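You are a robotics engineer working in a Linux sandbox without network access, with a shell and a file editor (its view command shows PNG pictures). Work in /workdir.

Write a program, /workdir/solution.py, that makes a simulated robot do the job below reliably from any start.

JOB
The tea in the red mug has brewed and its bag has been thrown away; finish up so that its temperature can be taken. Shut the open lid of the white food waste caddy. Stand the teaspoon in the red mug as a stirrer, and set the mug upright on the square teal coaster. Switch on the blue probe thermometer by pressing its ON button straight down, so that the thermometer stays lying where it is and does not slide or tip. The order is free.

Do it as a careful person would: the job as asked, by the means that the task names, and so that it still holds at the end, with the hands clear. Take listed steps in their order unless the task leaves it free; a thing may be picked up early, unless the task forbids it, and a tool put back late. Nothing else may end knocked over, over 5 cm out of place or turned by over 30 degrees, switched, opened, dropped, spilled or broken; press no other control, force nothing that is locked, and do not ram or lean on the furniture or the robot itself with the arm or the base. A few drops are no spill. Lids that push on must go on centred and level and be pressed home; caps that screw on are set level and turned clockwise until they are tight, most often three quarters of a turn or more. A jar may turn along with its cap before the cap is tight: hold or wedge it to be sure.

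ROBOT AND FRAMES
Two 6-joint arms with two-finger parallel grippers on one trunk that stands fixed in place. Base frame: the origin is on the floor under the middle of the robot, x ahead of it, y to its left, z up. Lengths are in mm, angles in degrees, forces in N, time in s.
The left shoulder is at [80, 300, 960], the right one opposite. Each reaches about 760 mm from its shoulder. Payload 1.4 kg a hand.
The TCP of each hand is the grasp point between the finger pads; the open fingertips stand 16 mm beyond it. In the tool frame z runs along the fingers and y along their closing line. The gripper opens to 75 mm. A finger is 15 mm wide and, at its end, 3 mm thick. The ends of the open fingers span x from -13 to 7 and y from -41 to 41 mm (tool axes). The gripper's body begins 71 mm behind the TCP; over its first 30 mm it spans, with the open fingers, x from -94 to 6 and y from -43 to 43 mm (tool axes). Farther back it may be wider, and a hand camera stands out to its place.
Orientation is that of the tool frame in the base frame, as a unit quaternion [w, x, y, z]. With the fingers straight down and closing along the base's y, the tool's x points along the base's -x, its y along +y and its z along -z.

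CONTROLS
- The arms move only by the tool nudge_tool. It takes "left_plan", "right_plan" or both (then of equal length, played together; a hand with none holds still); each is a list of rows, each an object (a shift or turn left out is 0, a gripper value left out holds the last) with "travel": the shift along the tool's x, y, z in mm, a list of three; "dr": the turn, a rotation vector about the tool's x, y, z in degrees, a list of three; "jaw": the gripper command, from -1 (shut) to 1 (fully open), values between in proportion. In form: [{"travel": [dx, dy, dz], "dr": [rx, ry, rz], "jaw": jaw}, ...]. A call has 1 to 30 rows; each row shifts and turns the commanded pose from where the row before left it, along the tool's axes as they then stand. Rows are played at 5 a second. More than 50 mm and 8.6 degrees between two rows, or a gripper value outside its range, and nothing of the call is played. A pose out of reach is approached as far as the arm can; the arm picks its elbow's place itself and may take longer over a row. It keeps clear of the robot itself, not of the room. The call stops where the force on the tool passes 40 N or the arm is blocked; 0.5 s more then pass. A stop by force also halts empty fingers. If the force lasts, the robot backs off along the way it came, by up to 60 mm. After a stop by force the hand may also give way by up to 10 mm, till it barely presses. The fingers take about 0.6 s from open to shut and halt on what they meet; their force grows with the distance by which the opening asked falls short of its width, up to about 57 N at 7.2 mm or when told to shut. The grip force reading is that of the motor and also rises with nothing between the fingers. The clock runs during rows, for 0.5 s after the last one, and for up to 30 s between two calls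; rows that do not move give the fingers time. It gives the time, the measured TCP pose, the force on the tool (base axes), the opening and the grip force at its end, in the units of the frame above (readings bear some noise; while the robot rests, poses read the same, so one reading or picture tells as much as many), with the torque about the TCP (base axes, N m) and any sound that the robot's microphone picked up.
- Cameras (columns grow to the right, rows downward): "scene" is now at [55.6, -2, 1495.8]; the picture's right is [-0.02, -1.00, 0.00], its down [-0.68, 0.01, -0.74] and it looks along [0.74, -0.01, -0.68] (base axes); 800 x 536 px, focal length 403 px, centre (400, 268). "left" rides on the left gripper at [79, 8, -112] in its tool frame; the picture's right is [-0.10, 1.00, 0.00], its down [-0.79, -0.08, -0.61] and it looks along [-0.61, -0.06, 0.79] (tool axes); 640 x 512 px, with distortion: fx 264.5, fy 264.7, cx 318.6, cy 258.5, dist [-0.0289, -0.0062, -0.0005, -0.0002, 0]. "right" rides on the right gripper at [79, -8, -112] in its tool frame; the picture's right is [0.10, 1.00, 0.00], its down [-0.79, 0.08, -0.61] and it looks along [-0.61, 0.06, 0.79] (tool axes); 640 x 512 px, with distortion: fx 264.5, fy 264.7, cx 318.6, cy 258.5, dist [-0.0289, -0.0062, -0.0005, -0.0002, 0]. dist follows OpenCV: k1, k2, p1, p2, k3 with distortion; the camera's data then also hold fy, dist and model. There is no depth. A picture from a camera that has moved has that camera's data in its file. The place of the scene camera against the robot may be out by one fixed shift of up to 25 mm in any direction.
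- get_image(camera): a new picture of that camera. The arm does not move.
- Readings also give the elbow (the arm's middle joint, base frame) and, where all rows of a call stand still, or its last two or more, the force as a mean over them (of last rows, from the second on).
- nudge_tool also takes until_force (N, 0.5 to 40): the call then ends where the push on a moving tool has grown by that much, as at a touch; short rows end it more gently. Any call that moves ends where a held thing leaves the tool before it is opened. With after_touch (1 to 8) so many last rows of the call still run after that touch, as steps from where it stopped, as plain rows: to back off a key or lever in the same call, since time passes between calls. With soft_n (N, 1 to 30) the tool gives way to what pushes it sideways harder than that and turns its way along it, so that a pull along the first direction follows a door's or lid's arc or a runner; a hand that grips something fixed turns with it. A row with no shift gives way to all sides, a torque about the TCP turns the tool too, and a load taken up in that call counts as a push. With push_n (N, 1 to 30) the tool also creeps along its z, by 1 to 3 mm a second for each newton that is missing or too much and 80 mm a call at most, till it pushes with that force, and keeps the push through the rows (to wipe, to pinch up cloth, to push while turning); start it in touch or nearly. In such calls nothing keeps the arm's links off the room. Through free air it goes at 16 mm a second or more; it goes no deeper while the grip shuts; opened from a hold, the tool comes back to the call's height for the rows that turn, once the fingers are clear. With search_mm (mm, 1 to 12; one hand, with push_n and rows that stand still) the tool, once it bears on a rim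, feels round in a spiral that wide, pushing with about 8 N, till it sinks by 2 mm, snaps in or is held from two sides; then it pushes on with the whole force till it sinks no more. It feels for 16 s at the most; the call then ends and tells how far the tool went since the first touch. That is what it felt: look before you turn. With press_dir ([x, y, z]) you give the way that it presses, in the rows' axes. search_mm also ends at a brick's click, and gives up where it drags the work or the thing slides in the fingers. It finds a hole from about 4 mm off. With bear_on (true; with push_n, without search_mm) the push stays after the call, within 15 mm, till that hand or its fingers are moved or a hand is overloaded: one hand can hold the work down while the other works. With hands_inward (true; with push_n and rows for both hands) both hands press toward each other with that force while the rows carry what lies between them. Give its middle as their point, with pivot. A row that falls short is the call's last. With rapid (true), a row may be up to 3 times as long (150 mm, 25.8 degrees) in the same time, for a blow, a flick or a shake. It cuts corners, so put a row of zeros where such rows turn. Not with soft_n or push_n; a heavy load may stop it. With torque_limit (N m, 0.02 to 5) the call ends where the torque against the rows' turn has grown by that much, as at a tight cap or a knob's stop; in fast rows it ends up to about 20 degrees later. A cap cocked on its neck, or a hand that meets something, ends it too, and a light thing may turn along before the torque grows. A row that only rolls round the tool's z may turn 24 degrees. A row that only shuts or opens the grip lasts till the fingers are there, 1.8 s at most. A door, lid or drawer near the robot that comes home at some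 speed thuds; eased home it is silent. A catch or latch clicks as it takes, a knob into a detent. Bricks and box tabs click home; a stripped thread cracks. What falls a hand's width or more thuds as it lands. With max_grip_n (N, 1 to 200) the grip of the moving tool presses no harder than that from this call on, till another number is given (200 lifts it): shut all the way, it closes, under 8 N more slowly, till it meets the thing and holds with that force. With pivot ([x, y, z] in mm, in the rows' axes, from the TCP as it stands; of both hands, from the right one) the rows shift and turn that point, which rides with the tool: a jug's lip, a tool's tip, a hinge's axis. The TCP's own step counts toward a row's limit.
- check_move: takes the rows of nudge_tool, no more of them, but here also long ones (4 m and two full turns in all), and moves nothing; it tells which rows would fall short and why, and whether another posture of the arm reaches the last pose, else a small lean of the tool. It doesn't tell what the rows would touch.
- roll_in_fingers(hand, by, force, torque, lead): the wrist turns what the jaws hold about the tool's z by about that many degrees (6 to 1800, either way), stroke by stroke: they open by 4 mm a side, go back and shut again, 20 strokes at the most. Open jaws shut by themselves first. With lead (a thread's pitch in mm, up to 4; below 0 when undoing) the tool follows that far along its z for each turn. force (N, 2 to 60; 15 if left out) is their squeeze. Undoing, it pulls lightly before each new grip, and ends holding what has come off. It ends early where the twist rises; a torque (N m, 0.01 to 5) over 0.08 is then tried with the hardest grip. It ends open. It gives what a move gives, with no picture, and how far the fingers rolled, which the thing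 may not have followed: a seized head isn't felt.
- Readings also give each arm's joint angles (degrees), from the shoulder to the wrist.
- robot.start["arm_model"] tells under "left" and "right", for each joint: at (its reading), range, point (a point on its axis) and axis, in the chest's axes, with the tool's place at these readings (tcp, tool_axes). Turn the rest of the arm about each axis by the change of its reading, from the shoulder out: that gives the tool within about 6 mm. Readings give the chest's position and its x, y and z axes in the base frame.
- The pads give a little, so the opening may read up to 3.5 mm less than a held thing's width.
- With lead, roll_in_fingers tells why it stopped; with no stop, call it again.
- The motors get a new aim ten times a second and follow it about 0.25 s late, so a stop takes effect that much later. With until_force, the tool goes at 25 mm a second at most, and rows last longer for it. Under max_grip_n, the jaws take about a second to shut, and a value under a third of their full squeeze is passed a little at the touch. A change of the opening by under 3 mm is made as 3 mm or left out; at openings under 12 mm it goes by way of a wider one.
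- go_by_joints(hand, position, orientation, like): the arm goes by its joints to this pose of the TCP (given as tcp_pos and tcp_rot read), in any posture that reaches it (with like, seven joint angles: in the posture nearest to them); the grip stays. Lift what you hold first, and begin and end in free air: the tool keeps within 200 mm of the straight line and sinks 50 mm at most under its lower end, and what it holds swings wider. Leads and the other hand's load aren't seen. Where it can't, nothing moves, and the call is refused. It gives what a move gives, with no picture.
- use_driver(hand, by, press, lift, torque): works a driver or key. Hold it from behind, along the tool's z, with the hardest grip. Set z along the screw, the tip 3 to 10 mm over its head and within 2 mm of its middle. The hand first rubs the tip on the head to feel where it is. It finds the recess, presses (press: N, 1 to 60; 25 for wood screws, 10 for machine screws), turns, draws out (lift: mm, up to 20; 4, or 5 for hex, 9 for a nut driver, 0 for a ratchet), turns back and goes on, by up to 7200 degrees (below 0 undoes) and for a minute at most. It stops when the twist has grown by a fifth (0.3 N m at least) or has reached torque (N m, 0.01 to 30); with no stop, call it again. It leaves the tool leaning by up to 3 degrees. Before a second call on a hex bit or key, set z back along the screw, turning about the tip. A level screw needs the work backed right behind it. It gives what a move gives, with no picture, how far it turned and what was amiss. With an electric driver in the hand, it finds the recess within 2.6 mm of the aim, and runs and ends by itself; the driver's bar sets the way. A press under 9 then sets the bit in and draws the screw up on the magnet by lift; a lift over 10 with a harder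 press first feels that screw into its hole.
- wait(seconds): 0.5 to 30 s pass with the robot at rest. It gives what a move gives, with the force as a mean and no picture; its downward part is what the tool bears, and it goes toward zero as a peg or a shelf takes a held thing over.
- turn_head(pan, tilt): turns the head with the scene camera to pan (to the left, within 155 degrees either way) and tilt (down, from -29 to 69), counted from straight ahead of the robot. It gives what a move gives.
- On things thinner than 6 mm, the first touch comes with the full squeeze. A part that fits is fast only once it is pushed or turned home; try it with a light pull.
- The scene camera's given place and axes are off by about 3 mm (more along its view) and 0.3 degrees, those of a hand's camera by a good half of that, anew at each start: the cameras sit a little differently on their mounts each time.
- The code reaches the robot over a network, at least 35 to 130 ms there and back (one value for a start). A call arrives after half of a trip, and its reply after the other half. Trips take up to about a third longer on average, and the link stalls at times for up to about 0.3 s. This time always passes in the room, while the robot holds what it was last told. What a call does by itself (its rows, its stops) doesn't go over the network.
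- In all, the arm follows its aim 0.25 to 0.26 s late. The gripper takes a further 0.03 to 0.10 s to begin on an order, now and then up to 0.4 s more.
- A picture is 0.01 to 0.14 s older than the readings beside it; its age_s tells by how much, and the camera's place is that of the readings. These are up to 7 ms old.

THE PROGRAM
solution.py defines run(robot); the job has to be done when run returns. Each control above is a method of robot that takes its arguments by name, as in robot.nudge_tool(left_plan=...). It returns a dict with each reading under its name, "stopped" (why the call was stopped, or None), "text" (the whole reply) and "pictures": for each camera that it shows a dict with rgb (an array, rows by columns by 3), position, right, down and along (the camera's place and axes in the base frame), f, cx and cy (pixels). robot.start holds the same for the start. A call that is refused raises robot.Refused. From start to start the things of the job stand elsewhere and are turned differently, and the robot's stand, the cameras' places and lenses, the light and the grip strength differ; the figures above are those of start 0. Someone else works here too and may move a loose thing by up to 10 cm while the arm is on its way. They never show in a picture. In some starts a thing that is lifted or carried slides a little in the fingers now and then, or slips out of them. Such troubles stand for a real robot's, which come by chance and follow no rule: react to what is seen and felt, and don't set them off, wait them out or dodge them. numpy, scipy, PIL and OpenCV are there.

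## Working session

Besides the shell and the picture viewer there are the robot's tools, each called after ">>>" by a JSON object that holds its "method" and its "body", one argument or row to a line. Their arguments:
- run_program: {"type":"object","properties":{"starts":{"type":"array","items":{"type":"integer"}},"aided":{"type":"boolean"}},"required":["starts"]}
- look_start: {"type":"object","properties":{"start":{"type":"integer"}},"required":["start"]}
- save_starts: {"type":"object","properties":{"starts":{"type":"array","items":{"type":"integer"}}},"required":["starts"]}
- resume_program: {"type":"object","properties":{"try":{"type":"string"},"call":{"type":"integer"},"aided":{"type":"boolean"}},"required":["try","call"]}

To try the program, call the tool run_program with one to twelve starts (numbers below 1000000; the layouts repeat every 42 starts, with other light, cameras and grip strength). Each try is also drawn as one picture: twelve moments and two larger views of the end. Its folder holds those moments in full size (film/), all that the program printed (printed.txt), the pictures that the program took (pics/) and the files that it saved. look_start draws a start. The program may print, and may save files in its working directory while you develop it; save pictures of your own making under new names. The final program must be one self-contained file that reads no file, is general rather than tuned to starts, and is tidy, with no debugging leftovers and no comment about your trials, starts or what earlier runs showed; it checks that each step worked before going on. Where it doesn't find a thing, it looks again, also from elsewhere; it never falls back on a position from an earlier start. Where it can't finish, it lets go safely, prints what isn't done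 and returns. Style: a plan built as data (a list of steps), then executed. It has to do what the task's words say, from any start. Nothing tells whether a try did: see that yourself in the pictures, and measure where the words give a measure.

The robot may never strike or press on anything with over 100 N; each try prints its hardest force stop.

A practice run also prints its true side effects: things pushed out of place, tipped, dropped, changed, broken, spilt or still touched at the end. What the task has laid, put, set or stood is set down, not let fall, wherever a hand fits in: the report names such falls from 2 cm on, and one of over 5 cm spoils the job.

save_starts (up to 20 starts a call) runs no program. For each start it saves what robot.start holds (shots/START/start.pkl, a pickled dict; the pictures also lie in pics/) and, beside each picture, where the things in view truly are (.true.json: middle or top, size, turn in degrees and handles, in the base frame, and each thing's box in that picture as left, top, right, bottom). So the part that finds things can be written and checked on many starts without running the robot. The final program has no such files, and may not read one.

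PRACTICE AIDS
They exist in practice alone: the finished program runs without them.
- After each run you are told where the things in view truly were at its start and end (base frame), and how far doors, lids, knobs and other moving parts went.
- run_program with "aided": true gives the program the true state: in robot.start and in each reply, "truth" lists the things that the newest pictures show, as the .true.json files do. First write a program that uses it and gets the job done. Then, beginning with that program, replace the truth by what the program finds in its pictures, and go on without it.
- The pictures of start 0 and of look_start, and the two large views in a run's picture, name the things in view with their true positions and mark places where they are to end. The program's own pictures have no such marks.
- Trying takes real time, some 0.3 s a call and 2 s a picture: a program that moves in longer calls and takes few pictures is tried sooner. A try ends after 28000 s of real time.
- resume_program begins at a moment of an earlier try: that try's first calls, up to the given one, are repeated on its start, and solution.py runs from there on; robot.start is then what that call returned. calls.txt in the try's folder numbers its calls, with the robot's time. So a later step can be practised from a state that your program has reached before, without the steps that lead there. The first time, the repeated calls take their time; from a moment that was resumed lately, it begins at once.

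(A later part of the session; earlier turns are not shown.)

```bash
cd /workdir && cat src/50_hand.py src/60_plan.py
```

```text
# ---------------------------------------------------------------- one arm

STIFFNESS = np.array([80.0, 80.0, 80.0, 10.0, 10.0, 10.0])
FRICTION = np.array([0.2, 0.55, 0.4, 0.3, 0.3, 0.28])
FINGER_BALLS = 10


def gripper_outline(opening):
    """Convex pieces of the gripper, as corner points in the tool's axes."""
    half = opening / 2
    finger = np.array([[7, 0, 16], [-13, 0, 16], [7, 4, 16], [-13, 4, 16], [7, 0, -30], [7, 12, -30],
                       [-8, 0, -71], [-8, 28, -71], [-80, 0, -71], [-80, 28, -71]], float) + [0, half, 0]
    reach = max(48, half + 28)
    return [finger, finger * [1, -1, 1], box([-94, -reach, -90], [-2, reach, -68]),
            box([-80, -45, -200], [-8, 45, -90])]


def fingertip(rot):
    """The way from the TCP to the lowest point of the fingertips, for tool axes."""
    tips = Pose(np.zeros(3), rot).carry([[7, 0, 14], [2, 0, 16], [-5, 0, 15]])
    return np.take_along_axis(tips, tips[..., 2:].argmin(axis=-2)[..., None], axis=-2)[..., 0, :]


class Hand:
    """One arm. Its poses are the read ones, turned by the joints' measured zero errors."""

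    def __init__(self, robot, side):
        self.robot, self.side = robot, side
        self.sign = 1 if side == "left" else -1
        self.linkage = Linkage(robot.start["arm_model"][side], np.array(robot.start["chest position"]))
        self.errors, self.offset, self.heard = np.zeros(6), np.zeros(3), ""
        self.take(robot.start)
        self.mount = self.pose().undone() @ View(robot.start["pictures"][side]).pose
        self.aim, self.force = self.here, np.zeros(3)
        self.load = self.way_out = None

    def take(self, reply):
        """Keeps a reply's readings."""
        w, x, y, z = reply[f"{self.side}_tcp_rot"]
        read = Pose(np.array(reply[f"{self.side}_tcp_pos"]), Rotation.from_quat([x, y, z, w]).as_matrix())
        self.here, self.opening = self.linkage.angles(read), reply[f"{self.side}_grip_width"]
        self.heard += str(reply.get("heard", ""))

    def pose(self, angles=None):
        """The tool's true pose, now or at the given joint angles."""
        return self.linkage.pose((self.here if angles is None else angles) + self.errors) + -self.offset

    def angles(self, pose):
        return self.linkage.angles(pose + self.offset) - self.errors

    def balls(self, angles, opening):
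        """Middles and radii of balls that cover the fingers, the hand with its camera, and the arm."""
        finger = np.array([[1, 2, 8, 9], [-3, 4, -12, 14], [-10, 7, -34, 20], [-22, 10, -55, 26], [-58, 10, -58, 20]])
        finger = finger + [0, opening / 2, 0, 0]
        body = [[-18, 26, -86, 25], [-18, -26, -86, 25], [-70, 26, -86, 25], [-70, -26, -86, 25], [-44, 0, -125, 42],
                [86, self.mount.pos[1], -121, 23], [52, 0, -126, 16], [18, 0, -132, 16]]
        tool = np.vstack([finger, finger * [1, -1, 1, 1], body])
        shares = [[0, 0, 0, 1], [0, 0, 1, 0], [0, .25, .75, 0], [0, .5, .5, 0], [0, .75, .25, 0], [0, 1, 0, 0],
                  [.3, .7, 0, 0], [.6, .4, 0, 0]]
        arm = shares @ self.linkage.joints(angles)
        return (np.concatenate([self.pose(angles).carry(tool[:, :3]), arm], axis=-2),
                np.r_[tool[:, 3], 45, 48, 42, 42, 45, 55, 50, 50])

    def calibrate(self, sightings):
        """Fits the zero errors to pairs of joint angles and the tool's axes seen there; gives the misfit."""
        angles, seen = (np.array(part) for part in zip(*sightings))
        joints, spread = [0, 3, 4, 5], np.array([0.7, 2.0, 2.0, 5.0])

        def misses(x):
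            rot = self.linkage.pose(angles + np.bincount(joints, x, 6)).rot
            return np.r_[to_vector(rot @ inverse(seen)).ravel(), 0.2 * x / spread]

        fit = least_squares(misses, np.zeros(4), loss="soft_l1", f_scale=0.3)
        self.errors = np.bincount(joints, fit.x, 6)
        # The read place is about right in the middle of the workspace.
        middle = self.linkage.angles(Pose(np.array([480, 200 * self.sign, 950]), aimed(-15 * self.sign, 20)))
        self.offset = self.linkage.pose(middle + self.errors).pos - self.linkage.pose(middle).pos
        return np.sort(norm(fit.fun[:-4].reshape(-1, 3)))

    def look(self):
        """A picture from this hand's camera, with its pose corrected and the gripper masked."""
        view = View(self.robot.get_image(camera=self.side)["pictures"][self.side])
        self.here = self.linkage.angles(view.pose @ self.mount.undone())
        view.pose = self.pose() @ self.mount
        for piece in gripper_outline(self.opening):
            view.hide(self.pose().carry(piece), margin=4)
        return view

    def give(self, angles, force):
        """How far the soft joints' aim must lead them for the tool to exert a force."""
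        return np.degrees(apply(self.linkage.levers(angles), force) / STIFFNESS)

    def send(self, rows):
        for i in range(0, len(rows), 30):
            try:
                reply = self.robot.nudge_tool(**{f"{self.side}_plan": rows[i:i + 30]})
                why = reply["stopped"] or next((key for key in reply if "as far as" in key), None)
            except self.robot.Refused as refusal:
                reply, why = self.robot.wait(seconds=0.5), refusal
            self.take(reply)
            if why:
                self.aim, self.force = self.here, np.zeros(3)
                raise Trouble(f"the {self.side} arm was stopped ({why})")

    def play(self, aims):
        """Sends joint aims as rows."""
        aims = self.linkage.within_limits(aims)
        pos, rot = self.linkage.pose(np.vstack([self.aim, aims]))
        rows = []
        for i in range(len(aims)):
            shift, twist, axes = pos[i + 1] - pos[i], to_vector(rot[i].T @ rot[i + 1]), rot[i]
            count = int(max(norm(shift) / 48, norm(twist) / 8.4)) + 1
            for _ in range(count):
                rows.append({"travel": (axes.T @ shift / count).tolist(), "dr": (twist / count).tolist()})
                axes = axes @ from_vector(twist / count)
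        self.aim = aims[-1]
        self.send(rows + [{"travel": [0, 0, 0]}])

    def follow(self, path, force=None, trim=False):
        """Goes through joint angles, a row each, leading the joints by their friction and load.

        A lead beyond friction fades on the way, unless the move is a small trim."""
        force = self.force if force is None else force
        lead = self.aim - self.here - self.give(self.here, self.force)
        drag = np.clip(lead, -FRICTION, FRICTION)
        rest, last, aims = lead - drag, self.here, []
        for i, angles in enumerate(path):
            share = (i + 1) / len(path)
            drag = drag + (0.6 if trim else 1) * (np.clip(drag + 4 * (angles - last), -FRICTION, FRICTION) - drag)
            give = self.give(angles, self.force + share * (force - self.force))
            aims.append(angles + give + drag + rest * (1 if trim else 1 - share))
            last = angles
        self.force = force
        self.play(np.array(aims))

    def go(self, pose, step=20.0, force=None):
        """Goes straight to a pose."""
        path = self.angles(straight(self.pose(), pose, step))
        if self.linkage.slack(path[-1]) < -3:
            raise Trouble(f"a pose is out of the {self.side} arm's reach")
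        self.follow(path, force)

    def settle(self, pose, within=1.2, tries=5):
        """Takes out what the soft joints left between the tool and a pose; gives what remains."""
        for _ in range(tries):
            now = self.pose()
            if max(norm(pose.pos - now.pos), norm(to_vector(pose.rot @ now.rot.T))) < within:
                break
            self.follow([self.here + 0.8 * (self.angles(pose) - self.here)], trim=True)
        return norm(pose.pos - self.pose().pos)

    def exert(self, force, rows=2):
        """Changes the force that the tool exerts where it stands."""
        change, self.force = self.give(self.here, force - self.force), force
        self.play(self.aim + np.outer(np.arange(1, rows + 1) / rows, change))

    def set_jaws(self, opening):
        if abs(opening - self.opening) > 2:
            self.send([{"jaw": opening / 37.5 - 1}] * 3)
        return self.opening

    def leave(self):
        """Stops pressing and backs out of the thing that it works at."""
        way, self.way_out = self.way_out, None
        if way is not None:
            if self.force.any():
                self.exert(np.zeros(3), rows=3)
            self.follow(self.angles(straight(self.pose(), self.pose() + way, 8)))


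# ---------------------------------------------------------------- keeping clear

def curve(controls, share):
    """Points on cubic curves, given by four control points each."""
    rest = 1 - share
    return np.hstack([rest ** 3, 3 * rest ** 2 * share, 3 * rest * share ** 2, share ** 3]) @ controls


def detours(start, end, spread, dice):
    """Batches of control points from start to end: the straight way first, then ever wider bends."""
    line = start + np.linspace(0, 1, 4)[:, None] * (end - start)
    yield line[None]
    for scale in (0.4, 1.0, 1.0, 1.6, 2.2):
        bend = dice.normal(size=(120, 1, len(start))) + 0.6 * dice.normal(size=(120, 4, len(start)))
        yield line + scale * bend * spread * np.array([0, 1, 1, 0])[:, None]


class Space:
    """What stands in the arms' way, and ways around it."""

    def __init__(self):
        makers = make_mug, make_caddy, make_lid, make_coaster, make_thermometer, make_spoon, make_stirrer
        self.things = {thing.name: thing for thing in (make() for make in makers)}
        self.room, self.front = [], None
        self.dice = np.random.default_rng(0)

    def known(self, but=()):
        return [t for t in self.things.values() if t.pose is not None and t.name not in but]

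    def room_for(self, thing, poses, but=()):
        """The gap that a thing would leave to the other things, in each of its poses."""
        middles = poses.carry(thing.balls[:, :3])
        gaps = [(other.gap(middles) - thing.balls[:, 3]).min(axis=-1) for other in self.known([thing.name, *but])]
        return np.min(gaps + [np.full(middles.shape[:-2], 200.0)], axis=0)

    def clearance(self, hand, angles, opening=None, touching=(), but=(), load=None):
        """The gap that an arm and its load leave, at each set of angles; the fingers may be touching things."""
        middles, radii = hand.balls(angles, hand.opening if opening is None else opening)
        gaps = [np.maximum(middles[..., 0] - 380, middles[..., 1] * hand.sign + 300) - radii]
        if load or hand.load:
            thing, hold = load or hand.load
            but, poses = [thing.name, *but], hand.pose(angles) @ hold
            gaps.append(self.room_for(thing, poses, touching)[..., None])
            if "worktop" not in touching:
                gaps.append(poses.carry(thing.balls[:, :3])[..., 2] - thing.balls[:, 3] - WORKTOP)
        for thing in self.known(but) + self.room:
            first = FINGER_BALLS if thing.name in touching else 0
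            gaps.append(thing.gap(middles[..., first:, :]) - radii[first:])
        return np.concatenate(gaps, axis=-1).min(axis=-1)

    def strain(self, hand, tools, **options):
        """How awkward each pose of the tool is; infinite where the arm cannot take it."""
        angles = hand.angles(tools)
        slack = hand.linkage.slack(angles)
        gap = np.zeros(slack.shape)
        gap[slack > 2] = self.clearance(hand, angles[slack > 2], **options)
        return np.where(gap > 5, 3 / np.maximum(slack, 2) + 8 / np.maximum(gap, 5), np.inf)

    def tightness(self, hand, paths, margin, **options):
        """By how much each path of joint angles comes too near to things; its ends may be near."""
        gaps, places = self.clearance(hand, paths, **options), hand.pose(paths).pos
        allowed = [gaps[:, [i]] - 4 + 0.1 * norm(places - places[:, [i]]) for i in (0, -1)]
        return (np.minimum(np.minimum(*allowed), margin) - gaps).max(axis=1)

    def travel(self, hand, goal, margin=25):
        """Takes an arm through free air to a pose."""
        share, end = np.linspace(0, 1, 30)[:, None], hand.angles(goal)
        if hand.linkage.slack(end) < -2:
            raise Trouble(f"a pose is out of the {hand.side} arm's reach")
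        for controls in detours(hand.here, end, np.array([20, 20, 30, 30, 20, 25]), self.dice):
            controls[:, 1:3] = hand.linkage.within_limits(controls[:, 1:3])
            paths = curve(controls, share)
            length = norm(np.diff(hand.pose(paths).pos, axis=1)).sum(axis=1)
            sweep = np.abs(np.diff(paths, axis=1)).max(axis=2).sum(axis=1)
            rows = np.where(self.tightness(hand, paths, margin) <= 0, np.maximum(length / 24, sweep / 4.5), np.inf)
            if np.isfinite(rows.min()):
                return hand.follow(curve(controls[rows.argmin()], eased(rows.min())))
        raise Trouble(f"no free way for the {hand.side} arm")

    def level_way(self, hand, load, start, end, lifted):
        """Joint angles, a row each, that take a load upright and low between two poses; None if there is no way.

        The way leads around things if it can, and else in an arch over the flat ones."""
        def arm_at(controls, share):
            x, y, z, yaw = np.moveaxis(curve(controls, share), -1, 0)
            return hand.angles(lying(x, y, yaw, z) @ load[1].undone())

        share, turned = np.linspace(0, 1, 24)[:, None], wrap(end.yaw - start.yaw)
        for arch, twist in zip(*grid([0, 30] if lifted else [0], [turned, turned - 360 * np.sign(turned)])):
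            ends = np.r_[start.pos, start.yaw], np.r_[end.pos, start.yaw + twist]
            for controls in detours(*ends, [50, 50, 0, 12], self.dice):
                controls[:, 1:3, 2] += arch
                paths, places = arm_at(controls, share), curve(controls, share)
                slack = hand.linkage.slack(paths)
                fits = slack.min(axis=1) > min(slack[0, 0], slack[0, -1], 2) - 3
                fits &= places[..., 0].min(axis=1) > min(self.front + 60, start.pos[0], end.pos[0]) - 1
                fits[fits] = self.tightness(hand, paths[fits], 14, opening=10, load=load,
                                            touching=["worktop", "coaster"] if lifted else ["worktop"]) <= 0
                if fits.any():
                    rows = np.where(fits, norm(np.diff(places * [1, 1, 1, 3], axis=1)).sum(axis=1) / 12, np.inf)
                    return arm_at(controls[rows.argmin()], eased(rows.min() + 1))
        return None

    def vantage(self, hands, points, distance, steep=55, avoid=()):
        """The hand and the tool's pose that best show some points, from another side than the places to avoid."""
        middle, best = points.mean(axis=0), (np.inf, None, None)
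        for hand in hands:
            swing, pitch, roll, away = grid(range(-60, 61, 15), range(-10, 95, 10), range(-60, 61, 30),
                                            distance * np.array([0.85, 1, 1.2, 1.45, 1.8]))
            rot = aimed(bearing(middle - hand.linkage.base) + swing, pitch, roll)
            sight = apply(rot, [-0.2, 0, 0.98])
            eye = middle - away[:, None] * sight
            tool = Pose(eye - apply(rot, hand.mount.pos), rot)
            angles = hand.angles(tool)
            local = (points - eye[:, None]) @ (rot @ hand.mount.rot)
            across, down = local[..., 0] / local[..., 2], local[..., 1] / local[..., 2]
            cost = 6 * ((np.abs(across) > 1) | (down < -0.88) | (down > -0.17)).mean(axis=1)
            cost += away / distance + np.abs(np.degrees(np.arcsin(-sight[:, 2])) - steep) / 30
            cost += (np.abs(swing) + np.abs(roll)) / 150 + 0.2 * (hand.sign * middle[1] < 0)
            for place in avoid:
                cost += 5 * np.maximum(1 - np.abs(wrap(bearing(eye - middle) - bearing(place - middle))) / 50, 0)
            usable = np.flatnonzero(hand.linkage.slack(angles) > 6)
            usable = usable[self.clearance(hand, angles[usable]) > 35]
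            line = middle + np.linspace(0.3, 1, 8)[:, None] * (eye[usable, None] - middle)
            for thing in self.known():
                cost[usable] += 3 * (thing.gap(line).min(axis=1) < 15) * (thing.gap(middle) > 5)
            if len(usable) and cost[usable].min() < best[0]:
                best = cost[usable].min(), hand, tool.pick(usable[cost[usable].argmin()])
        if best[1] is None:
            raise Trouble("no place to look from")
        return best[1:]
```

```bash
cd /workdir && cat src/70_kitchen.py src/80_handling.py
```

```text
# ---------------------------------------------------------------- keeping track of the things

# From how far, and how steeply from above, a hand's camera sees each thing best.
VANTAGES = {"mug": (260, 58), "caddy": (360, 25), "coaster": (230, 55), "thermometer": (220, 65), "spoon": (210, 70)}
# Poses of the left tool (x, y, z, heading, pitch, roll) that overlook the worktop from its front edge.
LOOKOUTS = [(400, 270, 1080, -15, 45, 0), (400, 270, 1080, -25, 55, 45), (400, 270, 1080, -5, 35, -45),
            (380, 160, 1100, -30, 30, 0), (380, 160, 1100, -20, 50, -40), (380, 160, 1100, -35, 40, 40)]
PARKED = (260, 440, 1060, 35, 20, 0)
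RAISED = (300, 300, 1030, 0, 15, 0)


def posture(hand, x, y, z, heading, pitch, roll):
    """A pose given for the left tool, mirrored for the right."""
    return Pose(vectors(x, y * hand.sign, z), aimed(heading * hand.sign, pitch, roll * hand.sign))


def apart(one, other):
    return norm((one.pos - other.pos)[..., :2])


class Kitchen(Space):
    """The robot with what it knows of the work, which it keeps up by looking."""

    def __init__(self, robot):
        super().__init__()
        self.robot, self.hands = robot, [Hand(robot, "left"), Hand(robot, "right")]
        self.scene_shift, self.lookouts, self.doubted = np.zeros(3), {}, {name: [] for name in self.things}
        self.lid_angle, self.spoon_found, self.switched_on, self.setbacks = LID_OPEN, False, False, 0

    def park(self, but=None):
        for hand in self.hands:
            if hand is not but and norm(hand.pose().pos - posture(hand, *PARKED).pos) > 50:
                self.travel(hand, posture(hand, *PARKED))

    def reach(self, hand, pose):
        self.park(but=hand)
        self.travel(hand, pose)

    def scene(self):
        """A picture from the head, with its place corrected and the arms masked."""
        view = View(self.robot.get_image(camera="scene")["pictures"]["scene"])
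        view.pose += self.scene_shift
        for hand in self.hands:
            for middle, radius in zip(*hand.balls(hand.here, hand.opening)):
                view.hide(middle + 1.1 * radius * unit(box([-1] * 3, [1] * 3)), margin=3)
        return view

    def others(self, name):
        return self.known(but=[name, "lid"] if name == "caddy" else [name])

    def spot(self, view, name, turns=None):
        """A thing's pose in a picture, or None. It is sought first where it was."""
        thing, others, fits = self.things[name], self.others(name), []
        if thing.pose is not None:
            near = refine(view, thing, others, turns or HUNTS[name][0], 16)
            if near.support > LEAST_SUPPORT + 0.14:
                return near.pose
            fits.append(Fix(near.pose, near.support + 0.08))
        caddy = self.things["caddy"].pose
        for pose, support in hunt(view, thing, others):
            on_drainer = name == "spoon" and caddy is not None and pose.pos[1] > caddy.pos[1] + 150
            if pose.pos[0] > self.front - 10 and not on_drainer:
                fits.append(Fix(pose, support - 0.25 * any(apart(pose, place) < 25 for place in self.doubted[name])))
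        fix = best_fit(fits)
        return fix.pose if fix.support > LEAST_SUPPORT else None

    def grounded(self, name, pose, way):
        """A thing's pose, shifted along a way until it rests on what it stands on."""
        coaster = self.things["coaster"].pose
        raised = name == "mug" and coaster is not None and apart(pose, coaster) < 45
        x, y, z = pose.pos - way * (pose.pos[2] - WORKTOP - COASTER_HEIGHT * raised) / way[2]
        return lying(x, y, pose.yaw, z)

    def note(self, name, pose, view, hand=None):
        """Keeps a thing's pose. What it floats or sinks by is an error of the hand's height or of the depth."""
        self.things[name].pose = self.grounded(name, pose, UP if hand else pose.pos - view.pose.pos)
        if hand:
            hand.offset = hand.offset + pose.pos - self.things[name].pose.pos
        if name == "caddy":
            self.things["lid"].pose = self.things[name].pose @ lid_pose(self.lid_angle)

    def glance(self, view, names):
        """Notes those things that a picture shows at a new place; gives the names of those it doesn't show."""
        missing = []
        for name in names:
            known, pose = self.things[name].pose, self.spot(view, name)
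            if pose is None:
                missing.append(name)
            elif known is None or apart(self.grounded(name, pose, pose.pos - view.pose.pos), known) > 14:
                self.note(name, pose, view)
        return missing

    def views(self):
        """Pictures of the worktop from one place after another."""
        self.park()
        yield self.scene()
        for hand, lookout in ((hand, lookout) for lookout in LOOKOUTS[3:] for hand in self.hands):
            self.reach(hand, posture(hand, *lookout))
            yield hand.look()

    def overview(self, *needed):
        """Looks where the things stand, from elsewhere too until the needed ones are found."""
        names = [name for name in VANTAGES if name in needed or name != "spoon" or self.things["stirrer"].pose is None]
        for view in self.views():
            names = [name for name in self.glance(view, names) if name in needed]
            if not names:
                return
        raise Trouble(f"cannot find the {' and the '.join(names)}")

    def inspect(self, name, avoid=()):
        """Measures a thing from near by, away from the places to avoid; gives the picture."""
        tried = list(avoid)
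        for _ in range(3):
            before = self.things[name].pose
            points = np.vstack([self.things[part].corners() for part in {name, "lid" if name == "caddy" else name}])
            hand, tool = self.vantage(self.hands, points, *VANTAGES[name], avoid=tried)
            self.reach(hand, tool)
            view = hand.look()
            pose = self.spot(view, name)
            if pose is None:
                tried.append(view.pose.pos)
                self.overview(name)
                continue
            self.note(name, pose, view, hand)
            view.pose = hand.pose() @ hand.mount
            if apart(pose, before) < 30:
                return view
        self.doubted[name].append(before)
        raise Trouble(f"cannot get a close view of the {name}")

    def find_handle(self, view):
        """Looks at the mug from more sides until it is clear where its handle points."""
        mug, yaws, places, scores = self.things["mug"], np.arange(0, 360, 4), [], 0
        while True:
            places.append(view.pose.pos)
            scores = scores + handle_scores(view, mug, self.others("mug"), yaws)
            yaw = yaws[scores.argmax()]
            if len(places) == 3 or scores.max() > scores[np.abs(wrap(yaws - yaw)) > 20].max() + 8:
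                break
            view = self.inspect("mug", avoid=places)
        mug.pose = Pose(mug.pose.pos, turn(2, yaw))

    def track(self, hand, name):
        """Corrects a thing's pose from where the hand stands, and makes sure that it has stayed."""
        view, before = hand.look(), self.things[name].pose
        pose = self.spot(view, name, turns=(-6, 0, 6))
        if pose is None or apart(pose, before) > 16 or abs(wrap(pose.yaw - before.yaw)) > 20:
            raise Trouble(f"the {name} is not where it was")
        self.note(name, Pose(pose.pos, before.rot) if name == "mug" else pose, view, hand)

    def calibrate(self, hand):
        """Measures an arm's zero errors by the room's plumb and level edges."""
        hand.go(posture(hand, *RAISED), step=30)
        sightings, views = [], []
        for lookout in LOOKOUTS:
            hand.go(posture(hand, *lookout), step=30)
            view = hand.look()
            views.append((hand.here, view))
            twist, support = room_turn(view)
            if support > 8:
                sightings.append((hand.here, from_vector(twist) @ hand.pose().rot))
            if len(sightings) >= 3 and hand.calibrate(sightings)[2] < 0.7:
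                self.lookouts[hand] = views
                break
        hand.go(posture(hand, *PARKED), step=30)

    def align(self, scene):
        """Fits a shift for each camera so that all agree on where the things stand."""
        views = [(2, scene)]
        for camera, hand in enumerate(self.hands):
            for angles, view in self.lookouts[hand]:
                view.pose = hand.pose(angles) @ hand.mount
                views.append((camera, view))
        things, sightings = self.known(but=["lid", "spoon"]), []
        for camera, view in views:
            for index, thing in enumerate(things):
                fix = refine(view, thing, self.others(thing.name), HUNTS[thing.name][0], 36)
                sight = fix.pose.pos - view.pose.pos
                if fix.support > LEAST_SUPPORT + 0.1:
                    weight = (np.eye(3) - 0.8 * np.outer(unit(sight), unit(sight))) / (0.004 * norm(sight))
                    sightings.append((camera, index, fix.pose.pos, weight))
        if not sightings:
            raise Trouble("the cameras see nothing to agree on")
        camera, index, seen, weight = (np.array(part) for part in zip(*sightings))

        def misses(x):
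            shifts, places = x[:9].reshape(3, 3), vectors(*x[9:].reshape(2, -1), WORKTOP)
            return np.r_[apply(weight, seen + shifts[camera] - places[index]).ravel(), (shifts.T / [6, 6, 15]).ravel()]

        first = np.r_[np.zeros(9), np.array([thing.pose.pos[:2] for thing in things]).T.ravel()]
        shifts = least_squares(misses, first, loss="soft_l1").x[:9].reshape(3, 3)
        for hand, shift in zip(self.hands, shifts):
            hand.offset = hand.offset - shift
        self.scene_shift = self.scene_shift + shifts[2]


# ---------------------------------------------------------------- picking and placing

# The tool's pose and its way out are in the thing's axes. A grasp that doesn't lift only slides the thing along.
Grasp = namedtuple("Grasp", "tool way_out opening cost lifts")
# How a thing is handled: the force that bears it, the press on the worktop while the fingers shut,
# its height in carrying, and how far it may shift and turn in the fingers.
Handling = namedtuple("Handling", "grasps weight press height play")


def mug_handling():
    """The mug is pinched by its wall, from over the rim, or by the sides of its handle."""
    grasps = []
    for pitch, short in ((30, 0), (40, 0), (50, 0), (58, 0), (66, 0), (66, 1), (73, 1)):
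        slope = np.tan(np.radians(pitch))
        depth = min((35 - 5 * short) / slope, 28)
        past, aside = (-4, 29) if short else (min(depth * slope / 2, 10), 34)
        for heading, side in zip(*grid(range(0, 360, 15), (-90, 90))):
            rot, ahead = aimed(heading, pitch), along(heading)
            tip = aside * along(heading + side) + past * ahead + (MUG_HEIGHT - depth) * UP
            if abs(wrap(heading + side)) > 45:
                grasps.append(Grasp(Pose(tip - fingertip(rot), rot), (depth + 24) * UP - 24 * ahead, 32 + 4 * short,
                                    ((pitch - 45) / 20) ** 2 + 3 * short, pitch < 60))
    for pitch in (50, 58):
        rot = aimed(180, pitch)
        grasps.append(Grasp(Pose(vectors(65, 0, 66), rot), -55 * rot[:, 2], 40, 1.0, True))
    return Handling(grasps, MUG_WEIGHT, 0.0, 18, [6, 6, 5, 4, 4, 10])


def spoon_handling():
    """The spoon is pinched by the edges of its handle; only its raised neck allows the fingers a cant."""
    grasps = []
    for spot, cant in ((-46, 0), (-28, 0), (-8, 0), (-8, -12), (-8, 12)):
        for heading, pitch in zip(*grid((0, 180), (-35, -28, -20, -10, 0, 10, 20, 30, 40))):
            rot = turn(0, cant) @ aimed(heading, pitch)
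            grasps.append(Grasp(Pose(vectors(spot, 0, 0) - fingertip(rot), rot), -32 * rot[:, 2], 30,
                                (pitch / 35) ** 2 + abs(cant) / 10, True))
    return Handling(grasps, 0.0, 2.5, 28, [6, 1, 4, 2, 6, 2])


def resting_places(kitchen, thing):
    """Poses on the free middle of the worktop, where a thing can be put down for a new grip."""
    x, y, yaw = grid(kitchen.front + np.array([45, 85, 130, 180, 230, 280]), range(-210, 211, 60), range(0, 360, 20))
    places = lying(x, y, yaw)
    inside = (places.carry(thing.balls[:, :3])[..., 0] - thing.balls[:, 3]).min(axis=1) > kitchen.front + 22
    inside &= y < kitchen.things["caddy"].pose.pos[1] + 90
    return places.pick(inside & (kitchen.room_for(thing, places) > 28))


def grasp_costs(kitchen, thing, grasps, places, entries):
    """The cost of each hand's grasps (columns) at each place (rows); an entry is where the thing comes in from."""
    places = Pose(places.pos[:, None], places.rot[:, None])
    tools = places @ joined([grasp.tool for grasp in grasps])
    ways_out = apply(places.rot, [grasp.way_out for grasp in grasps])
    ways_in = entries[:, None] * np.array([[grasp.lifts] for grasp in grasps])
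    options = dict(opening=grasps[0].opening, touching=["worktop"], but=[thing.name])
    return np.hstack([sum(kitchen.strain(hand, tools + shift, **options) for shift in (0, ways_out, ways_in))
                      + [grasp.cost for grasp in grasps] for hand in kitchen.hands])


def first_move(kitchen, thing, handling, goals, entries):
    """Plans up to three moves that get a thing to one of the goals.

    Gives the hand, grasp, place and entry of the first move, and whether it is the last."""
    grasps, lift = handling.grasps, handling.height * UP
    rests = resting_places(kitchen, thing)
    lifts = np.tile([grasp.lifts for grasp in grasps], 2)
    here = grasp_costs(kitchen, thing, grasps, joined([thing.pose]), lift[None])[0]
    there = np.where(lifts, grasp_costs(kitchen, thing, grasps, goals, entries), np.inf)
    final = np.isfinite(here + there).any()
    if final:
        places, totals = goals, here + there
    else:
        places, entries = rests, np.tile(lift, (len(rests.pos), 1))
        between = grasp_costs(kitchen, thing, grasps, rests, entries)
        onward, left = np.where(lifts, between, np.inf), np.full(len(rests.pos), np.inf)
        for _ in range(2):
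            by_grasp = np.vstack([there, onward + left[:, None]]).min(axis=0)
            left = (onward + by_grasp).min(axis=1) + 8
        totals = here + between + left[:, None] + apart(rests, thing.pose)[:, None] / np.where(lifts, 200, 30)
    totals = totals + kitchen.setbacks * kitchen.dice.random(totals.shape[1])
    for row, column in zip(*np.unravel_index(np.argsort(totals, axis=None)[:60], totals.shape)):
        hand, grasp, place = kitchen.hands[column // len(grasps)], grasps[column % len(grasps)], places.pick(row)
        entry, start = entries[row] * grasp.lifts, thing.pose + lift * grasp.lifts
        if np.isfinite(totals[row, column]) and (place.tilt > 40 or kitchen.level_way(
                hand, (thing, grasp.tool.undone()), start, place + entry, grasp.lifts) is not None):
            return hand, grasp, place, entry, final
    raise Trouble(f"no grasp takes the {thing.name} where it has to go")


def check_hold(hand, handling):
    """Makes sure that the thing is still in the fingers, and measures how it sits there."""
    thing, hold = hand.load
    thing.pose = hand.pose() @ hold
    if hand.opening < 2.5:
        hand.load, hand.way_out = None, 60 * UP
        raise Trouble(f"the {thing.name} slipped out of the fingers")
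    view = hand.look()
    if contour(view, thing).share < 0.5:
        return

    def fit(swing, slide):
        guess = thing.at(hand.pose() @ Pose(vectors(slide, 0, 0), turn(1, swing)) @ hold)
        return snap(view, guess, [], handling.play, (20, 14, 9, 6, 3, 2), Pose(hand.pose().pos, guess.pose.rot))

    fix = fit(0, 0)
    if fix.support < 0.65:
        slid = best_fit(map(fit, *grid((0, -12, 12, -24, 24), (0, -10, 10))))
        fix = slid if slid.support > fix.support + 0.2 else fix
    if fix.support > LEAST_SUPPORT:
        thing.pose = fix.pose
        hand.load = thing, hand.pose().undone() @ fix.pose


def pick_up(kitchen, hand, thing, handling, grasp):
    hand.set_jaws(grasp.opening)
    hover = thing.pose @ (grasp.tool + grasp.way_out)
    kitchen.reach(hand, hover)
    hand.settle(hover, within=3)
    kitchen.track(hand, thing.name)
    tool, hand.way_out = thing.pose @ grasp.tool, apply(thing.pose.rot, grasp.way_out)
    near = tool + (0.2 if handling.press else 0.75) * hand.way_out
    hand.go(near, step=6)
    hand.settle(near)
    hand.go(tool, step=5)
    if handling.press:
        hand.exert(-handling.press * UP)
    elif hand.settle(tool, within=2, tries=3) > 7:
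        raise Trouble(f"the fingers do not get around the {thing.name}")
    if not 3 < hand.set_jaws(0) < 17:
        hand.set_jaws(grasp.opening)
        raise Trouble(f"the fingers did not get hold of the {thing.name}")
    hand.load = thing, grasp.tool.undone()
    hand.exert(handling.weight * UP * (1 if grasp.lifts else 0.45), rows=4)
    if grasp.lifts:
        hand.go(tool + handling.height * UP, step=5)
        hand.settle(tool + handling.height * UP, within=3, tries=3)
    check_hold(hand, handling)


def bring(kitchen, hand, pose, lifted):
    """Takes the held thing to a pose."""
    start = hand.pose() @ hand.load[1]
    if max(start.tilt, pose.tilt) > 40:
        kitchen.travel(hand, pose @ hand.load[1].undone())
    else:
        way = kitchen.level_way(hand, hand.load, start, pose, lifted)
        if way is None:
            raise Trouble(f"no free way to carry the {hand.load[0].name}")
        hand.follow(way)


def set_down(hand, place, entry, grasp):
    """Lowers the held thing until it is borne, opens and backs out."""
    thing, hold = hand.load
    tool = place @ hold.undone()
    hand.go(tool + entry, step=6)
    hand.settle(tool + entry, within=2, tries=3)
    hand.go(tool + -2 * UP, step=5)
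    hand.exert(np.zeros(3), rows=4)
    let_go(hand, grasp.opening, apply(place.rot, grasp.way_out) + 0.4 * entry)


def let_go(hand, opening, way_out):
    thing, hold = hand.load
    thing.pose, hand.load, hand.way_out = hand.pose() @ hold, None, way_out
    hand.set_jaws(opening)
    hand.leave()
    if thing.pose.tilt < 40:
        thing.pose = lying(*thing.pose.pos[:2], thing.pose.yaw)


def move(kitchen, thing, handling, goals, entries, target):
    """Moves a thing to one of the goals on a target, or else to where it can be gripped anew; tells which."""
    hand, grasp, place, entry, final = first_move(kitchen, thing, handling, goals, entries)
    origin, aimed_at, lift = thing.pose, target.pose, handling.height * UP * grasp.lifts
    try:
        pick_up(kitchen, hand, thing, handling, grasp)
        bring(kitchen, hand, place + entry, grasp.lifts)
        check_hold(hand, handling)
        kitchen.glance(kitchen.scene(), [target.name])
        if final and target.pose is not aimed_at:
            raise Trouble(f"the {target.name} is not where it was")
    except Trouble:
        if hand.load:
            bring(kitchen, hand, origin + lift, grasp.lifts)
            set_down(hand, origin, lift, grasp)
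        raise
    set_down(hand, place, entry, grasp)
    return final
```

```bash
cd /workdir && cat src/90_job.py; cat dev/trace.py dev/sub.py dev/odd.py dev/show.py build.sh
```

```text
# ---------------------------------------------------------------- the steps

def arms_are_calibrated(kitchen):
    return len(kitchen.lookouts) == len(kitchen.hands)


def calibrate_arms(kitchen):
    for hand in kitchen.hands:
        if hand not in kitchen.lookouts:
            kitchen.calibrate(hand)


def worktop_is_surveyed(kitchen):
    return bool(kitchen.room)


def survey_worktop(kitchen):
    """Finds the larger things and the worktop's edge, and makes the cameras agree on them."""
    kitchen.robot.turn_head(pan=0, tilt=45)
    kitchen.front = front_edge(kitchen.scene())
    kitchen.glance(kitchen.scene(), ["mug", "caddy", "coaster", "thermometer"])
    kitchen.overview("mug", "caddy")
    kitchen.align(kitchen.scene())
    for thing in kitchen.things.values():
        thing.pose = None
    view = kitchen.scene()
    kitchen.front = front_edge(view) + 7
    kitchen.glance(view, VANTAGES)
    kitchen.overview("mug", "caddy")
    kitchen.room = make_room(kitchen.front, kitchen.things["caddy"])


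def spoon_is_found(kitchen):
    return kitchen.spoon_found


def find_spoon(kitchen):
    kitchen.overview("spoon")
    kitchen.inspect("spoon")
    kitchen.things["stirrer"].pose, kitchen.spoon_found = None, True


def easiest(kitchen, tools, costs, touching):
    """The hand and the index of the cheapest among rows of tool poses, all of which it has to take."""
    totals = np.array([kitchen.strain(hand, tools, opening=0, touching=touching).max(axis=1) + costs
                       for hand in kitchen.hands])
    if not np.isfinite(totals).any():
        raise Trouble(f"cannot reach the {touching[0]}")
    side, index = np.unravel_index(totals.argmin(), totals.shape)
    return kitchen.hands[side], index


def hover_over(kitchen, spot, touching):
    """Brings shut fingertips, as upright as they can be, over a spot; gives the hand and its axes."""
    heading, pitch, roll = grid(range(-90, 91, 6), range(8, 100, 3), (-60, -30, 0, 30, 60))
    rot = aimed(heading, pitch, roll)[:, None]
    tools = Pose(spot - fingertip(rot) + np.outer([0, 26], UP), np.repeat(rot, 2, axis=1))
    hand, index = easiest(kitchen, tools, pitch / 8 + np.abs(roll) / 60, touching)
    hand.set_jaws(0)
    kitchen.reach(hand, tools.pick((index, 1)))
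    hand.way_out = 30 * UP
    return hand, rot[index, 0]


def press_down(hand, rot, spot, forces):
    """Sets the fingertips on a spot and presses straight down, harder and harder until just past a click."""
    tool = Pose(spot - fingertip(rot), rot)
    hand.heard = ""
    for height in (10, 3):
        hand.go(tool + height * UP, step=4)
        hand.settle(tool + height * UP)
    hand.go(tool + -1 * UP, step=2)
    for force in forces:
        clicked = "click" in hand.heard
        hand.exert(-force * UP)
        if clicked:
            break
    hand.leave()


def lid_is_shut(kitchen):
    kitchen.overview("caddy")
    view, caddy, lid = kitchen.inspect("caddy"), kitchen.things["caddy"], kitchen.things["lid"]
    angle, support = lid_opening(view, lid, caddy)
    if support < 0.4:
        raise Trouble("cannot make out the lid")
    kitchen.lid_angle, lid.pose = angle, caddy.pose @ lid_pose(angle)
    return angle < 1.5


def pull_lid(kitchen):
    """Lays the shut fingers over the lid's tab and draws it down along its arc."""
    caddy, lid = kitchen.things["caddy"], kitchen.things["lid"]
    angles = np.linspace(kitchen.lid_angle, 0, int(kitchen.lid_angle / 8) + 2)
    heading, pitch = grid(range(-40, 41, 4), range(70, 120, 2))
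    rot = aimed(heading[:, None], pitch[:, None] - 0.3 * (LID_OPEN - angles))
    arcs = Pose((caddy.pose @ lid_pose(angles)).carry([LID_TAB])[:, 0] - apply(rot, [9, 0, 4]), rot)
    above = np.outer(angles == angles[0], 14 * UP)
    hand, index = easiest(kitchen, arcs + above, pitch / 5 + np.abs(heading) / 40, ["lid", "caddy"])
    arc, back = arcs.pick(index), -along(heading[index])
    hand.set_jaws(0)
    kitchen.reach(hand, arc.pick(0) + (60 * back + 14 * UP))
    hand.settle(arc.pick(0) + (60 * back + 14 * UP), within=3)
    view = hand.look()
    fix = snap(view, search(view, lid, [caddy], (0,), 18, 3, range(-12, 13, 3)), [caddy], [4, 4, 4, 0.3, 0.3, 0.3])
    if fix.support < 0.45:
        raise Trouble("the lid is not where it was")
    arc, hand.way_out = arc + (fix.pose.pos - lid.pose.pos), 45 * back + 20 * UP
    hand.go(arc.pick(0) + 14 * UP, step=10)
    hand.settle(arc.pick(0) + 14 * UP, within=2.5, tries=3)
    hand.go(arc.pick(0), step=4)
    hand.exert(-3 * UP)
    legs = [straight(arc.pick(i - 1), arc.pick(i), 6 if angles[i] > 12 else 2) for i in range(1, len(angles))]
    hand.follow(hand.angles(joined(legs)))
    hand.leave()


def shut_lid(kitchen):
    if kitchen.lid_angle > 12:
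        pull_lid(kitchen)
    else:
        top = kitchen.things["lid"].pose.carry([LID_TOP])[0]
        press_down(*hover_over(kitchen, top, ["lid"]), top, [2, 4, 7])


def mug_is_on_coaster(kitchen):
    kitchen.overview("mug", "coaster")
    mug, coaster = kitchen.things["mug"], kitchen.things["coaster"]
    if apart(mug.pose, coaster.pose) > 60:
        kitchen.inspect("coaster")
    view = kitchen.inspect("mug")
    if apart(mug.pose, coaster.pose) < 60:
        pose = kitchen.spot(view, "coaster")
        if pose is not None:
            kitchen.note("coaster", pose, view)
    if apart(mug.pose, coaster.pose) < (10 if kitchen.things["stirrer"].pose is None else 20):
        return True
    kitchen.find_handle(view)
    return False


def move_mug(kitchen):
    x, y, _ = kitchen.things["coaster"].pose.pos
    goals = lying(x, y, np.arange(0, 360, 7.5), WORKTOP + COASTER_HEIGHT)
    mug, kitchen.things["stirrer"].pose = kitchen.things["mug"], None
    goals = goals.pick(kitchen.room_for(mug, goals, but=["coaster"]) > 8)
    move(kitchen, mug, mug_handling(), goals, np.tile(14 * UP, (len(goals.pos), 1)), kitchen.things["coaster"])


def stirrer_is_seen(kitchen):
    """Whether the head, or a hand from one of two places, sees the spoon's handle stand in the mug."""
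    kitchen.overview("mug")
    places = []
    for near in (False, True, True):
        view = kitchen.inspect("mug", avoid=places) if near else kitchen.scene()
        pose = kitchen.spot(view, "mug")
        if pose is not None and stirrer_support(view, kitchen.things["spoon"], pose) > 0.55:
            return True
        places.append(view.pose.pos)
    return False


def spoon_is_in_mug(kitchen):
    spoon, stirrer = kitchen.things["spoon"], kitchen.things["stirrer"]
    if spoon.pose is None or spoon.pose.tilt > 40 or kitchen.setbacks > 2:
        spoon.pose, stirrer.pose = None, kitchen.things["mug"].pose
        if stirrer_is_seen(kitchen):
            return True
    find_spoon(kitchen)
    return False


def move_spoon(kitchen):
    """Stands the spoon on the mug's floor, bowl down."""
    spoon, mug, handling = kitchen.things["spoon"], kitchen.things["mug"], spoon_handling()
    heading, lean = grid(range(-90, 91, 10), (-24, -16, -8, 0, 8, 16, 24))
    rot = aimed(heading, 90 - lean) @ aimed(180, 0).T
    aside = 43 * np.tan(np.radians(lean))[:, None] * along(heading)
    goals = Pose(mug.pose.pos + MUG_FLOOR * UP - aside - apply(rot, SPOON_TIP), rot)
    move(kitchen, spoon, handling, goals, aside + 104 * UP, mug)


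def thermometer_is_on(kitchen):
    return kitchen.switched_on


def press_button(kitchen):
    kitchen.overview("thermometer")
    kitchen.inspect("thermometer")
    thermometer = kitchen.things["thermometer"]
    hand, rot = hover_over(kitchen, thermometer.pose.carry([BUTTON])[0], ["thermometer", "worktop"])
    kitchen.track(hand, "thermometer")
    try:
        press_down(hand, rot, thermometer.pose.carry([BUTTON])[0], [2, 4, 6, 8, 10, 13, 16, 20, 25])
    finally:
        kitchen.switched_on = "click" in hand.heard


# ---------------------------------------------------------------- the plan

# A step's check looks whether its goal holds; until it does, the action is taken, so many times at the most.
Step = namedtuple("Step", "goal check action tries")

PREPARATION = [
    Step("calibrate the arms", arms_are_calibrated, calibrate_arms, 3),
    Step("survey the worktop", worktop_is_surveyed, survey_worktop, 3),
]
JOB = [
    Step("shut the caddy's lid", lid_is_shut, shut_lid, 5),
    Step("find the teaspoon", spoon_is_found, find_spoon, 4),
    Step("set the mug on the coaster", mug_is_on_coaster, move_mug, 7),
    Step("stand the teaspoon in the mug", spoon_is_in_mug, move_spoon, 8),
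    Step("switch on the thermometer", thermometer_is_on, press_button, 4),
]


def withdraw(kitchen):
    """Sets down whatever is still held, and takes both arms out of the way."""
    for _ in range(3):
        try:
            for hand in kitchen.hands:
                if hand.load:
                    lowest = hand.load[0].at(hand.pose() @ hand.load[1]).corners()[:, 2].min()
                    hand.go(hand.pose() + (WORKTOP - lowest) * UP, step=5, force=np.zeros(3))
                    let_go(hand, 32, 55 * UP)
                hand.leave()
            return kitchen.park()
        except Trouble as trouble:
            print(f"While withdrawing: {trouble}")


def carry_out(kitchen, step):
    kitchen.setbacks = 0
    for remaining in range(step.tries, -1, -1):
        try:
            if step.check(kitchen):
                return True
            if remaining:
                step.action(kitchen)
        except Trouble as trouble:
            print(f"While trying to {step.goal}: {trouble}")
            kitchen.setbacks += 1
            withdraw(kitchen)
    return False


def work_is_undisturbed(kitchen):
    """Whether a last look from the head finds the things where they were left."""
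    before = {name: kitchen.things[name].pose for name in ("mug", "coaster", "caddy")}
    missing = kitchen.glance(kitchen.scene(), before)
    return "mug" not in missing and all(kitchen.things[name].pose is pose for name, pose in before.items())


def run(robot):
    kitchen, undone = Kitchen(robot), JOB
    if all(carry_out(kitchen, step) for step in PREPARATION):
        for _ in range(2):
            undone = [step for step in JOB if not carry_out(kitchen, step)]
            withdraw(kitchen)
            if not undone and work_is_undisturbed(kitchen):
                break
    print("Not done: " + "; ".join(step.goal for step in undone) if undone else "The job is done.")
import builtins as _b
TRACE=[]
def print(*a):
    t=' '.join(map(str,a)); TRACE.append(t)
    if t[:1] in 'WNT': _b.print(tt(),t)
import time; T0=time.time(); LOG=[]; NOW={'T':{}, 't':0}
def tt(): return f"{NOW['t']:4.0f}"
class Spy:
    def __init__(s,r): s.r=r; s.start=r.start; s.Refused=r.Refused
    def __getattr__(s,n):
        f=getattr(s.r,n)
        def g(**k):
            o=f(**k); NOW['t']=o.get('t',NOW['t'])
            if o.get('truth'): NOW['T']={**NOW['T'],**truth_poses(o['truth'])}
            if o.get('heard'): print(tt(),'  heard',o['heard'])
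            return o
        return g
def err(name,pose):
    T=NOW['T'].get(name)
    if pose is None or T is None: return ''
    y=wrap(pose.yaw-T[2]); y=wrap(4*y)/4 if name=='coaster' else y
    return f"err {(pose.pos-[T[0],T[1],T[3]]).round().astype(int).tolist()} yaw {y:.0f} tilt {pose.tilt:.0f}/{T[4]:.0f}"
import sys as _s
def keep(cam,view,hand=None):
    f=_s._getframe(2); K=NOW['K']
    LOG.append(dict(cam=cam,why=f.f_code.co_name,name=f.f_locals.get('name'),view=pack(view),T=dict(NOW['T']),t=NOW['t'],front=K.front,
      poses={n:t.pose and tuple(t.pose) for n,t in K.things.items()},here=hand and hand.here,tool=hand and tuple(hand.pose()),load=hand and hand.load and hand.load[0].name))
_look=Hand.look
def look(s): v=_look(s); keep(s.side,v,s); return v
Hand.look=look
_scene=Kitchen.scene
def scene(s): v=_scene(s); keep('scene',v); return v
Kitchen.scene=scene
_init=Kitchen.__init__
def init(s,r): _init(s,r); NOW['K']=s
Kitchen.__init__=init
_bf=best_fit
def best_fit(fits):
    f=_bf(fits); NOW['sup']=f.support; return f
_note=Kitchen.note
def note(s,name,pose,view,hand=None):
    b=s.things[name].pose; _note(s,name,pose,view,hand); why=_s._getframe(1).f_code.co_name
    if s.room: print(tt(),f"  #{len(LOG)-1} {why} {name} {hand.side[0] if hand else 'S'} sup {NOW['sup']:.2f} dz {pose.pos[2]-s.things[name].pose.pos[2]:.0f} moved {apart(b,pose) if b else 0:.0f}",err(name,s.things[name].pose))
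Kitchen.note=note
_al=Kitchen.align
def align(s,v):
    o=[h.offset for h in s.hands]; _al(s,v); print(tt(),'align',s.scene_shift,[a-h.offset for a,h in zip(o,s.hands)],[h.errors[3:] for h in s.hands])
Kitchen.align=align
_fm=first_move
def first_move(K,thing,*a):
    hand,grasp,place,entry,final=r=_fm(K,thing,*a); A=thing.pose@grasp.tool; B=place@grasp.tool
    print(tt(),f"MOVE {thing.name} {hand.side} at {grasp.tool.pos.round()} p{180-A.tilt:.0f} open {grasp.opening} lifts {grasp.lifts} -> {place.pos.round()} yaw {place.yaw:.0f} p{180-B.tilt:.0f} final {final}"); return r
_snap=snap
def snap(*a,**k):
    f=_snap(*a,**k); NOW['sup']=f.support; NOW['snap']=max(f.support,NOW.get('snap',0))
    if _s._getframe(1).f_code.co_name=='pull_lid': print(tt(),f"  #{len(LOG)-1} lid track {f.support:.2f}",f.pose.pos-NOW['K'].things['lid'].pose.pos)
    return f
_rf=refine
def refine(*a):
    f=_rf(*a); NOW['sup']=f.support; return f
_ea=easiest
def easiest(K,tools,*a):
    h,i=_ea(K,tools,*a); print(tt(),'EASIEST',a[1],h.side,'p%.0f'%(180-tools.pick((i,0)).tilt)); return h,i
_ch=check_hold
def check_hold(hand,H):
    th,h0=hand.load; NOW['snap']=0; _ch(hand,H); d=h0.undone()@hand.load[1]
    print(tt(),f"  #{len(LOG)-1} hold w {hand.opening} sup {NOW['snap']:.2f} shift {d.pos.round()} turn {to_vector(d.rot).round()} z {th.pose.pos[2]:.0f}",err(th.name,th.pose))
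_lo=lid_opening
def lid_opening(*a):
    r=_lo(*a); print(tt(),f"  lid {r[0]:.1f} sup {r[1]:.2f} true {NOW['T'].get('lid')}"); return r
_pd=press_down
def press_down(hand,rot,*a):
    _pd(hand,rot,*a); print(tt(),'PRESSED',hand.side,'p%.0f'%(180-Pose(0,rot).tilt),NOW.get('F'))
_ex=Hand.exert
def exert(s,force,rows=2):
    _ex(s,force,rows)
    if force.any(): NOW['F']=force[2]
Hand.exert=exert
_sa=stirrer_support
def stirrer_support(*a):
    r=_sa(*a); print(tt(),f"  #{len(LOG)-1} stirrer {r:.2f}"); return r
_fh=Kitchen.find_handle
def find_handle(s,v):
    _fh(s,v); print(tt(),'  handle',err('mug',s.things['mug'].pose))
Kitchen.find_handle=find_handle
_run=run
def run(robot):
    if robot.start.get('truth'): NOW['T']=truth_poses(robot.start['truth'])
    try: _run(Spy(robot))
    finally: print(tt(),'END',len(LOG),'cpu %.0f real %.0f'%(time.process_time(),time.time()-T0)); pickle.dump(LOG,open('log.pkl','wb')); open('trace.txt','w').write('\n'.join(TRACE)+'\n')
def sub(p,*pairs):
    s=open('/workdir/'+p).read()
    for a,b in zip(pairs[::2],pairs[1::2]):
        assert s.count(a)==1,(p,a,s.count(a))
        s=s.replace(a,b)
    open('/workdir/'+p,'w').write(s)
# odd.py RUNPREFIX -> the trace lines that look out of the ordinary
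import sys,glob,re
for d in sorted(sum([glob.glob(f'/workdir/runs/{a}*') for a in sys.argv[1:]],[])):
    try: L=open(d+'/trace.txt').read().splitlines()
    except OSError: print(d,'no trace'); continue
    mv=' '.join(m[1][0]+m[2][0].upper()+m[3]+('' if m[4]=='True' else 'drag') for l in L for m in [re.search(r'MOVE (\w+) (\w+) at .* (p\d+) open \d+ lifts (\w+)',l)] if m)
    print('==',d.split('/')[-1],mv,'|',' '.join(l.split()[-1] for l in L if 'stirrer' in l),'|',' '.join(' '.join(l.split()[2:]) for l in L if 'PRESSED' in l),'|',L[-1].strip())
    for l in L:
        m=re.search(r'err \[(-?\d+), (-?\d+), (-?\d+)\] yaw (-?\d+) tilt (\d+)/(\d+)',l); odd=l[:1] in 'WN'
        if m:
            x,y,z,yaw,a,b=map(int,m.groups()); up=a>40
            odd|=max(abs(x),abs(y))>10 or (not up and (abs(yaw)>14 and 'inspect mug' not in l and 'glance mug' not in l or max(a,b)>7)) or (up and abs(a-b)>5)
        s=re.search(r'sup (\d\.\d+)',l)
        if s and float(s[1])<.66 and 'hold' not in l: odd=True
        if 'glance' in l: odd=True
        m=re.search(r'lid (-?[\d.]+) sup \S+ true (-?[\d.]+)',l)
        if m and (abs(float(m[1])-float(m[2]))>2.5 or 1<float(m[2])<70): odd=True
        if odd: print(l)
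# show.py run idx[:name] ...  -> whole pictures with the believed things drawn
exec(open('/workdir/dev/lib.py').read())
def getlog(run): return pickle.load(open(glob.glob(f'/workdir/runs/{run}*/log.pkl')[0],'rb'))
class FK(Kitchen):
    def __init__(s,e):
        Space.__init__(s); s.front=e['front']; s.lid_angle=75
        for n,p in e['poses'].items(): s.things[n].pose=p and Pose(*p)
        if s.front and s.things['caddy'].pose is not None: s.room=make_room(s.front,s.things['caddy'])
def whole(e,scale=.75,lines=True):
    v=unpack(e['view']); K=FK(e)
    im=(255*(v.rgb[...,::-1]/255.)**.75).astype(np.uint8); im[v.clear==0]//=2
    if lines:
      for t in K.known():
        if (v.pose.local(t.corners())[:,2]>10).all(): draw(im,v,t)
    if im.shape[1]==800: im=im[12:524,80:720]
    return cv2.resize(im,None,fx=scale,fy=scale,interpolation=cv2.INTER_AREA)
if __name__=='__main__' and len(sys.argv)>2:
    ims=[]
    for a in sys.argv[1:]:
        if '_' in a: L=getlog(a); continue
        ims.append(label(whole(L[int(a)]),a+' '+L[int(a)]['why']))
    sheet(ims,min(4,len(ims)))
#!/bin/bash
# build.sh files... -> solution.py
cat "$@" > /workdir/solution.py
```

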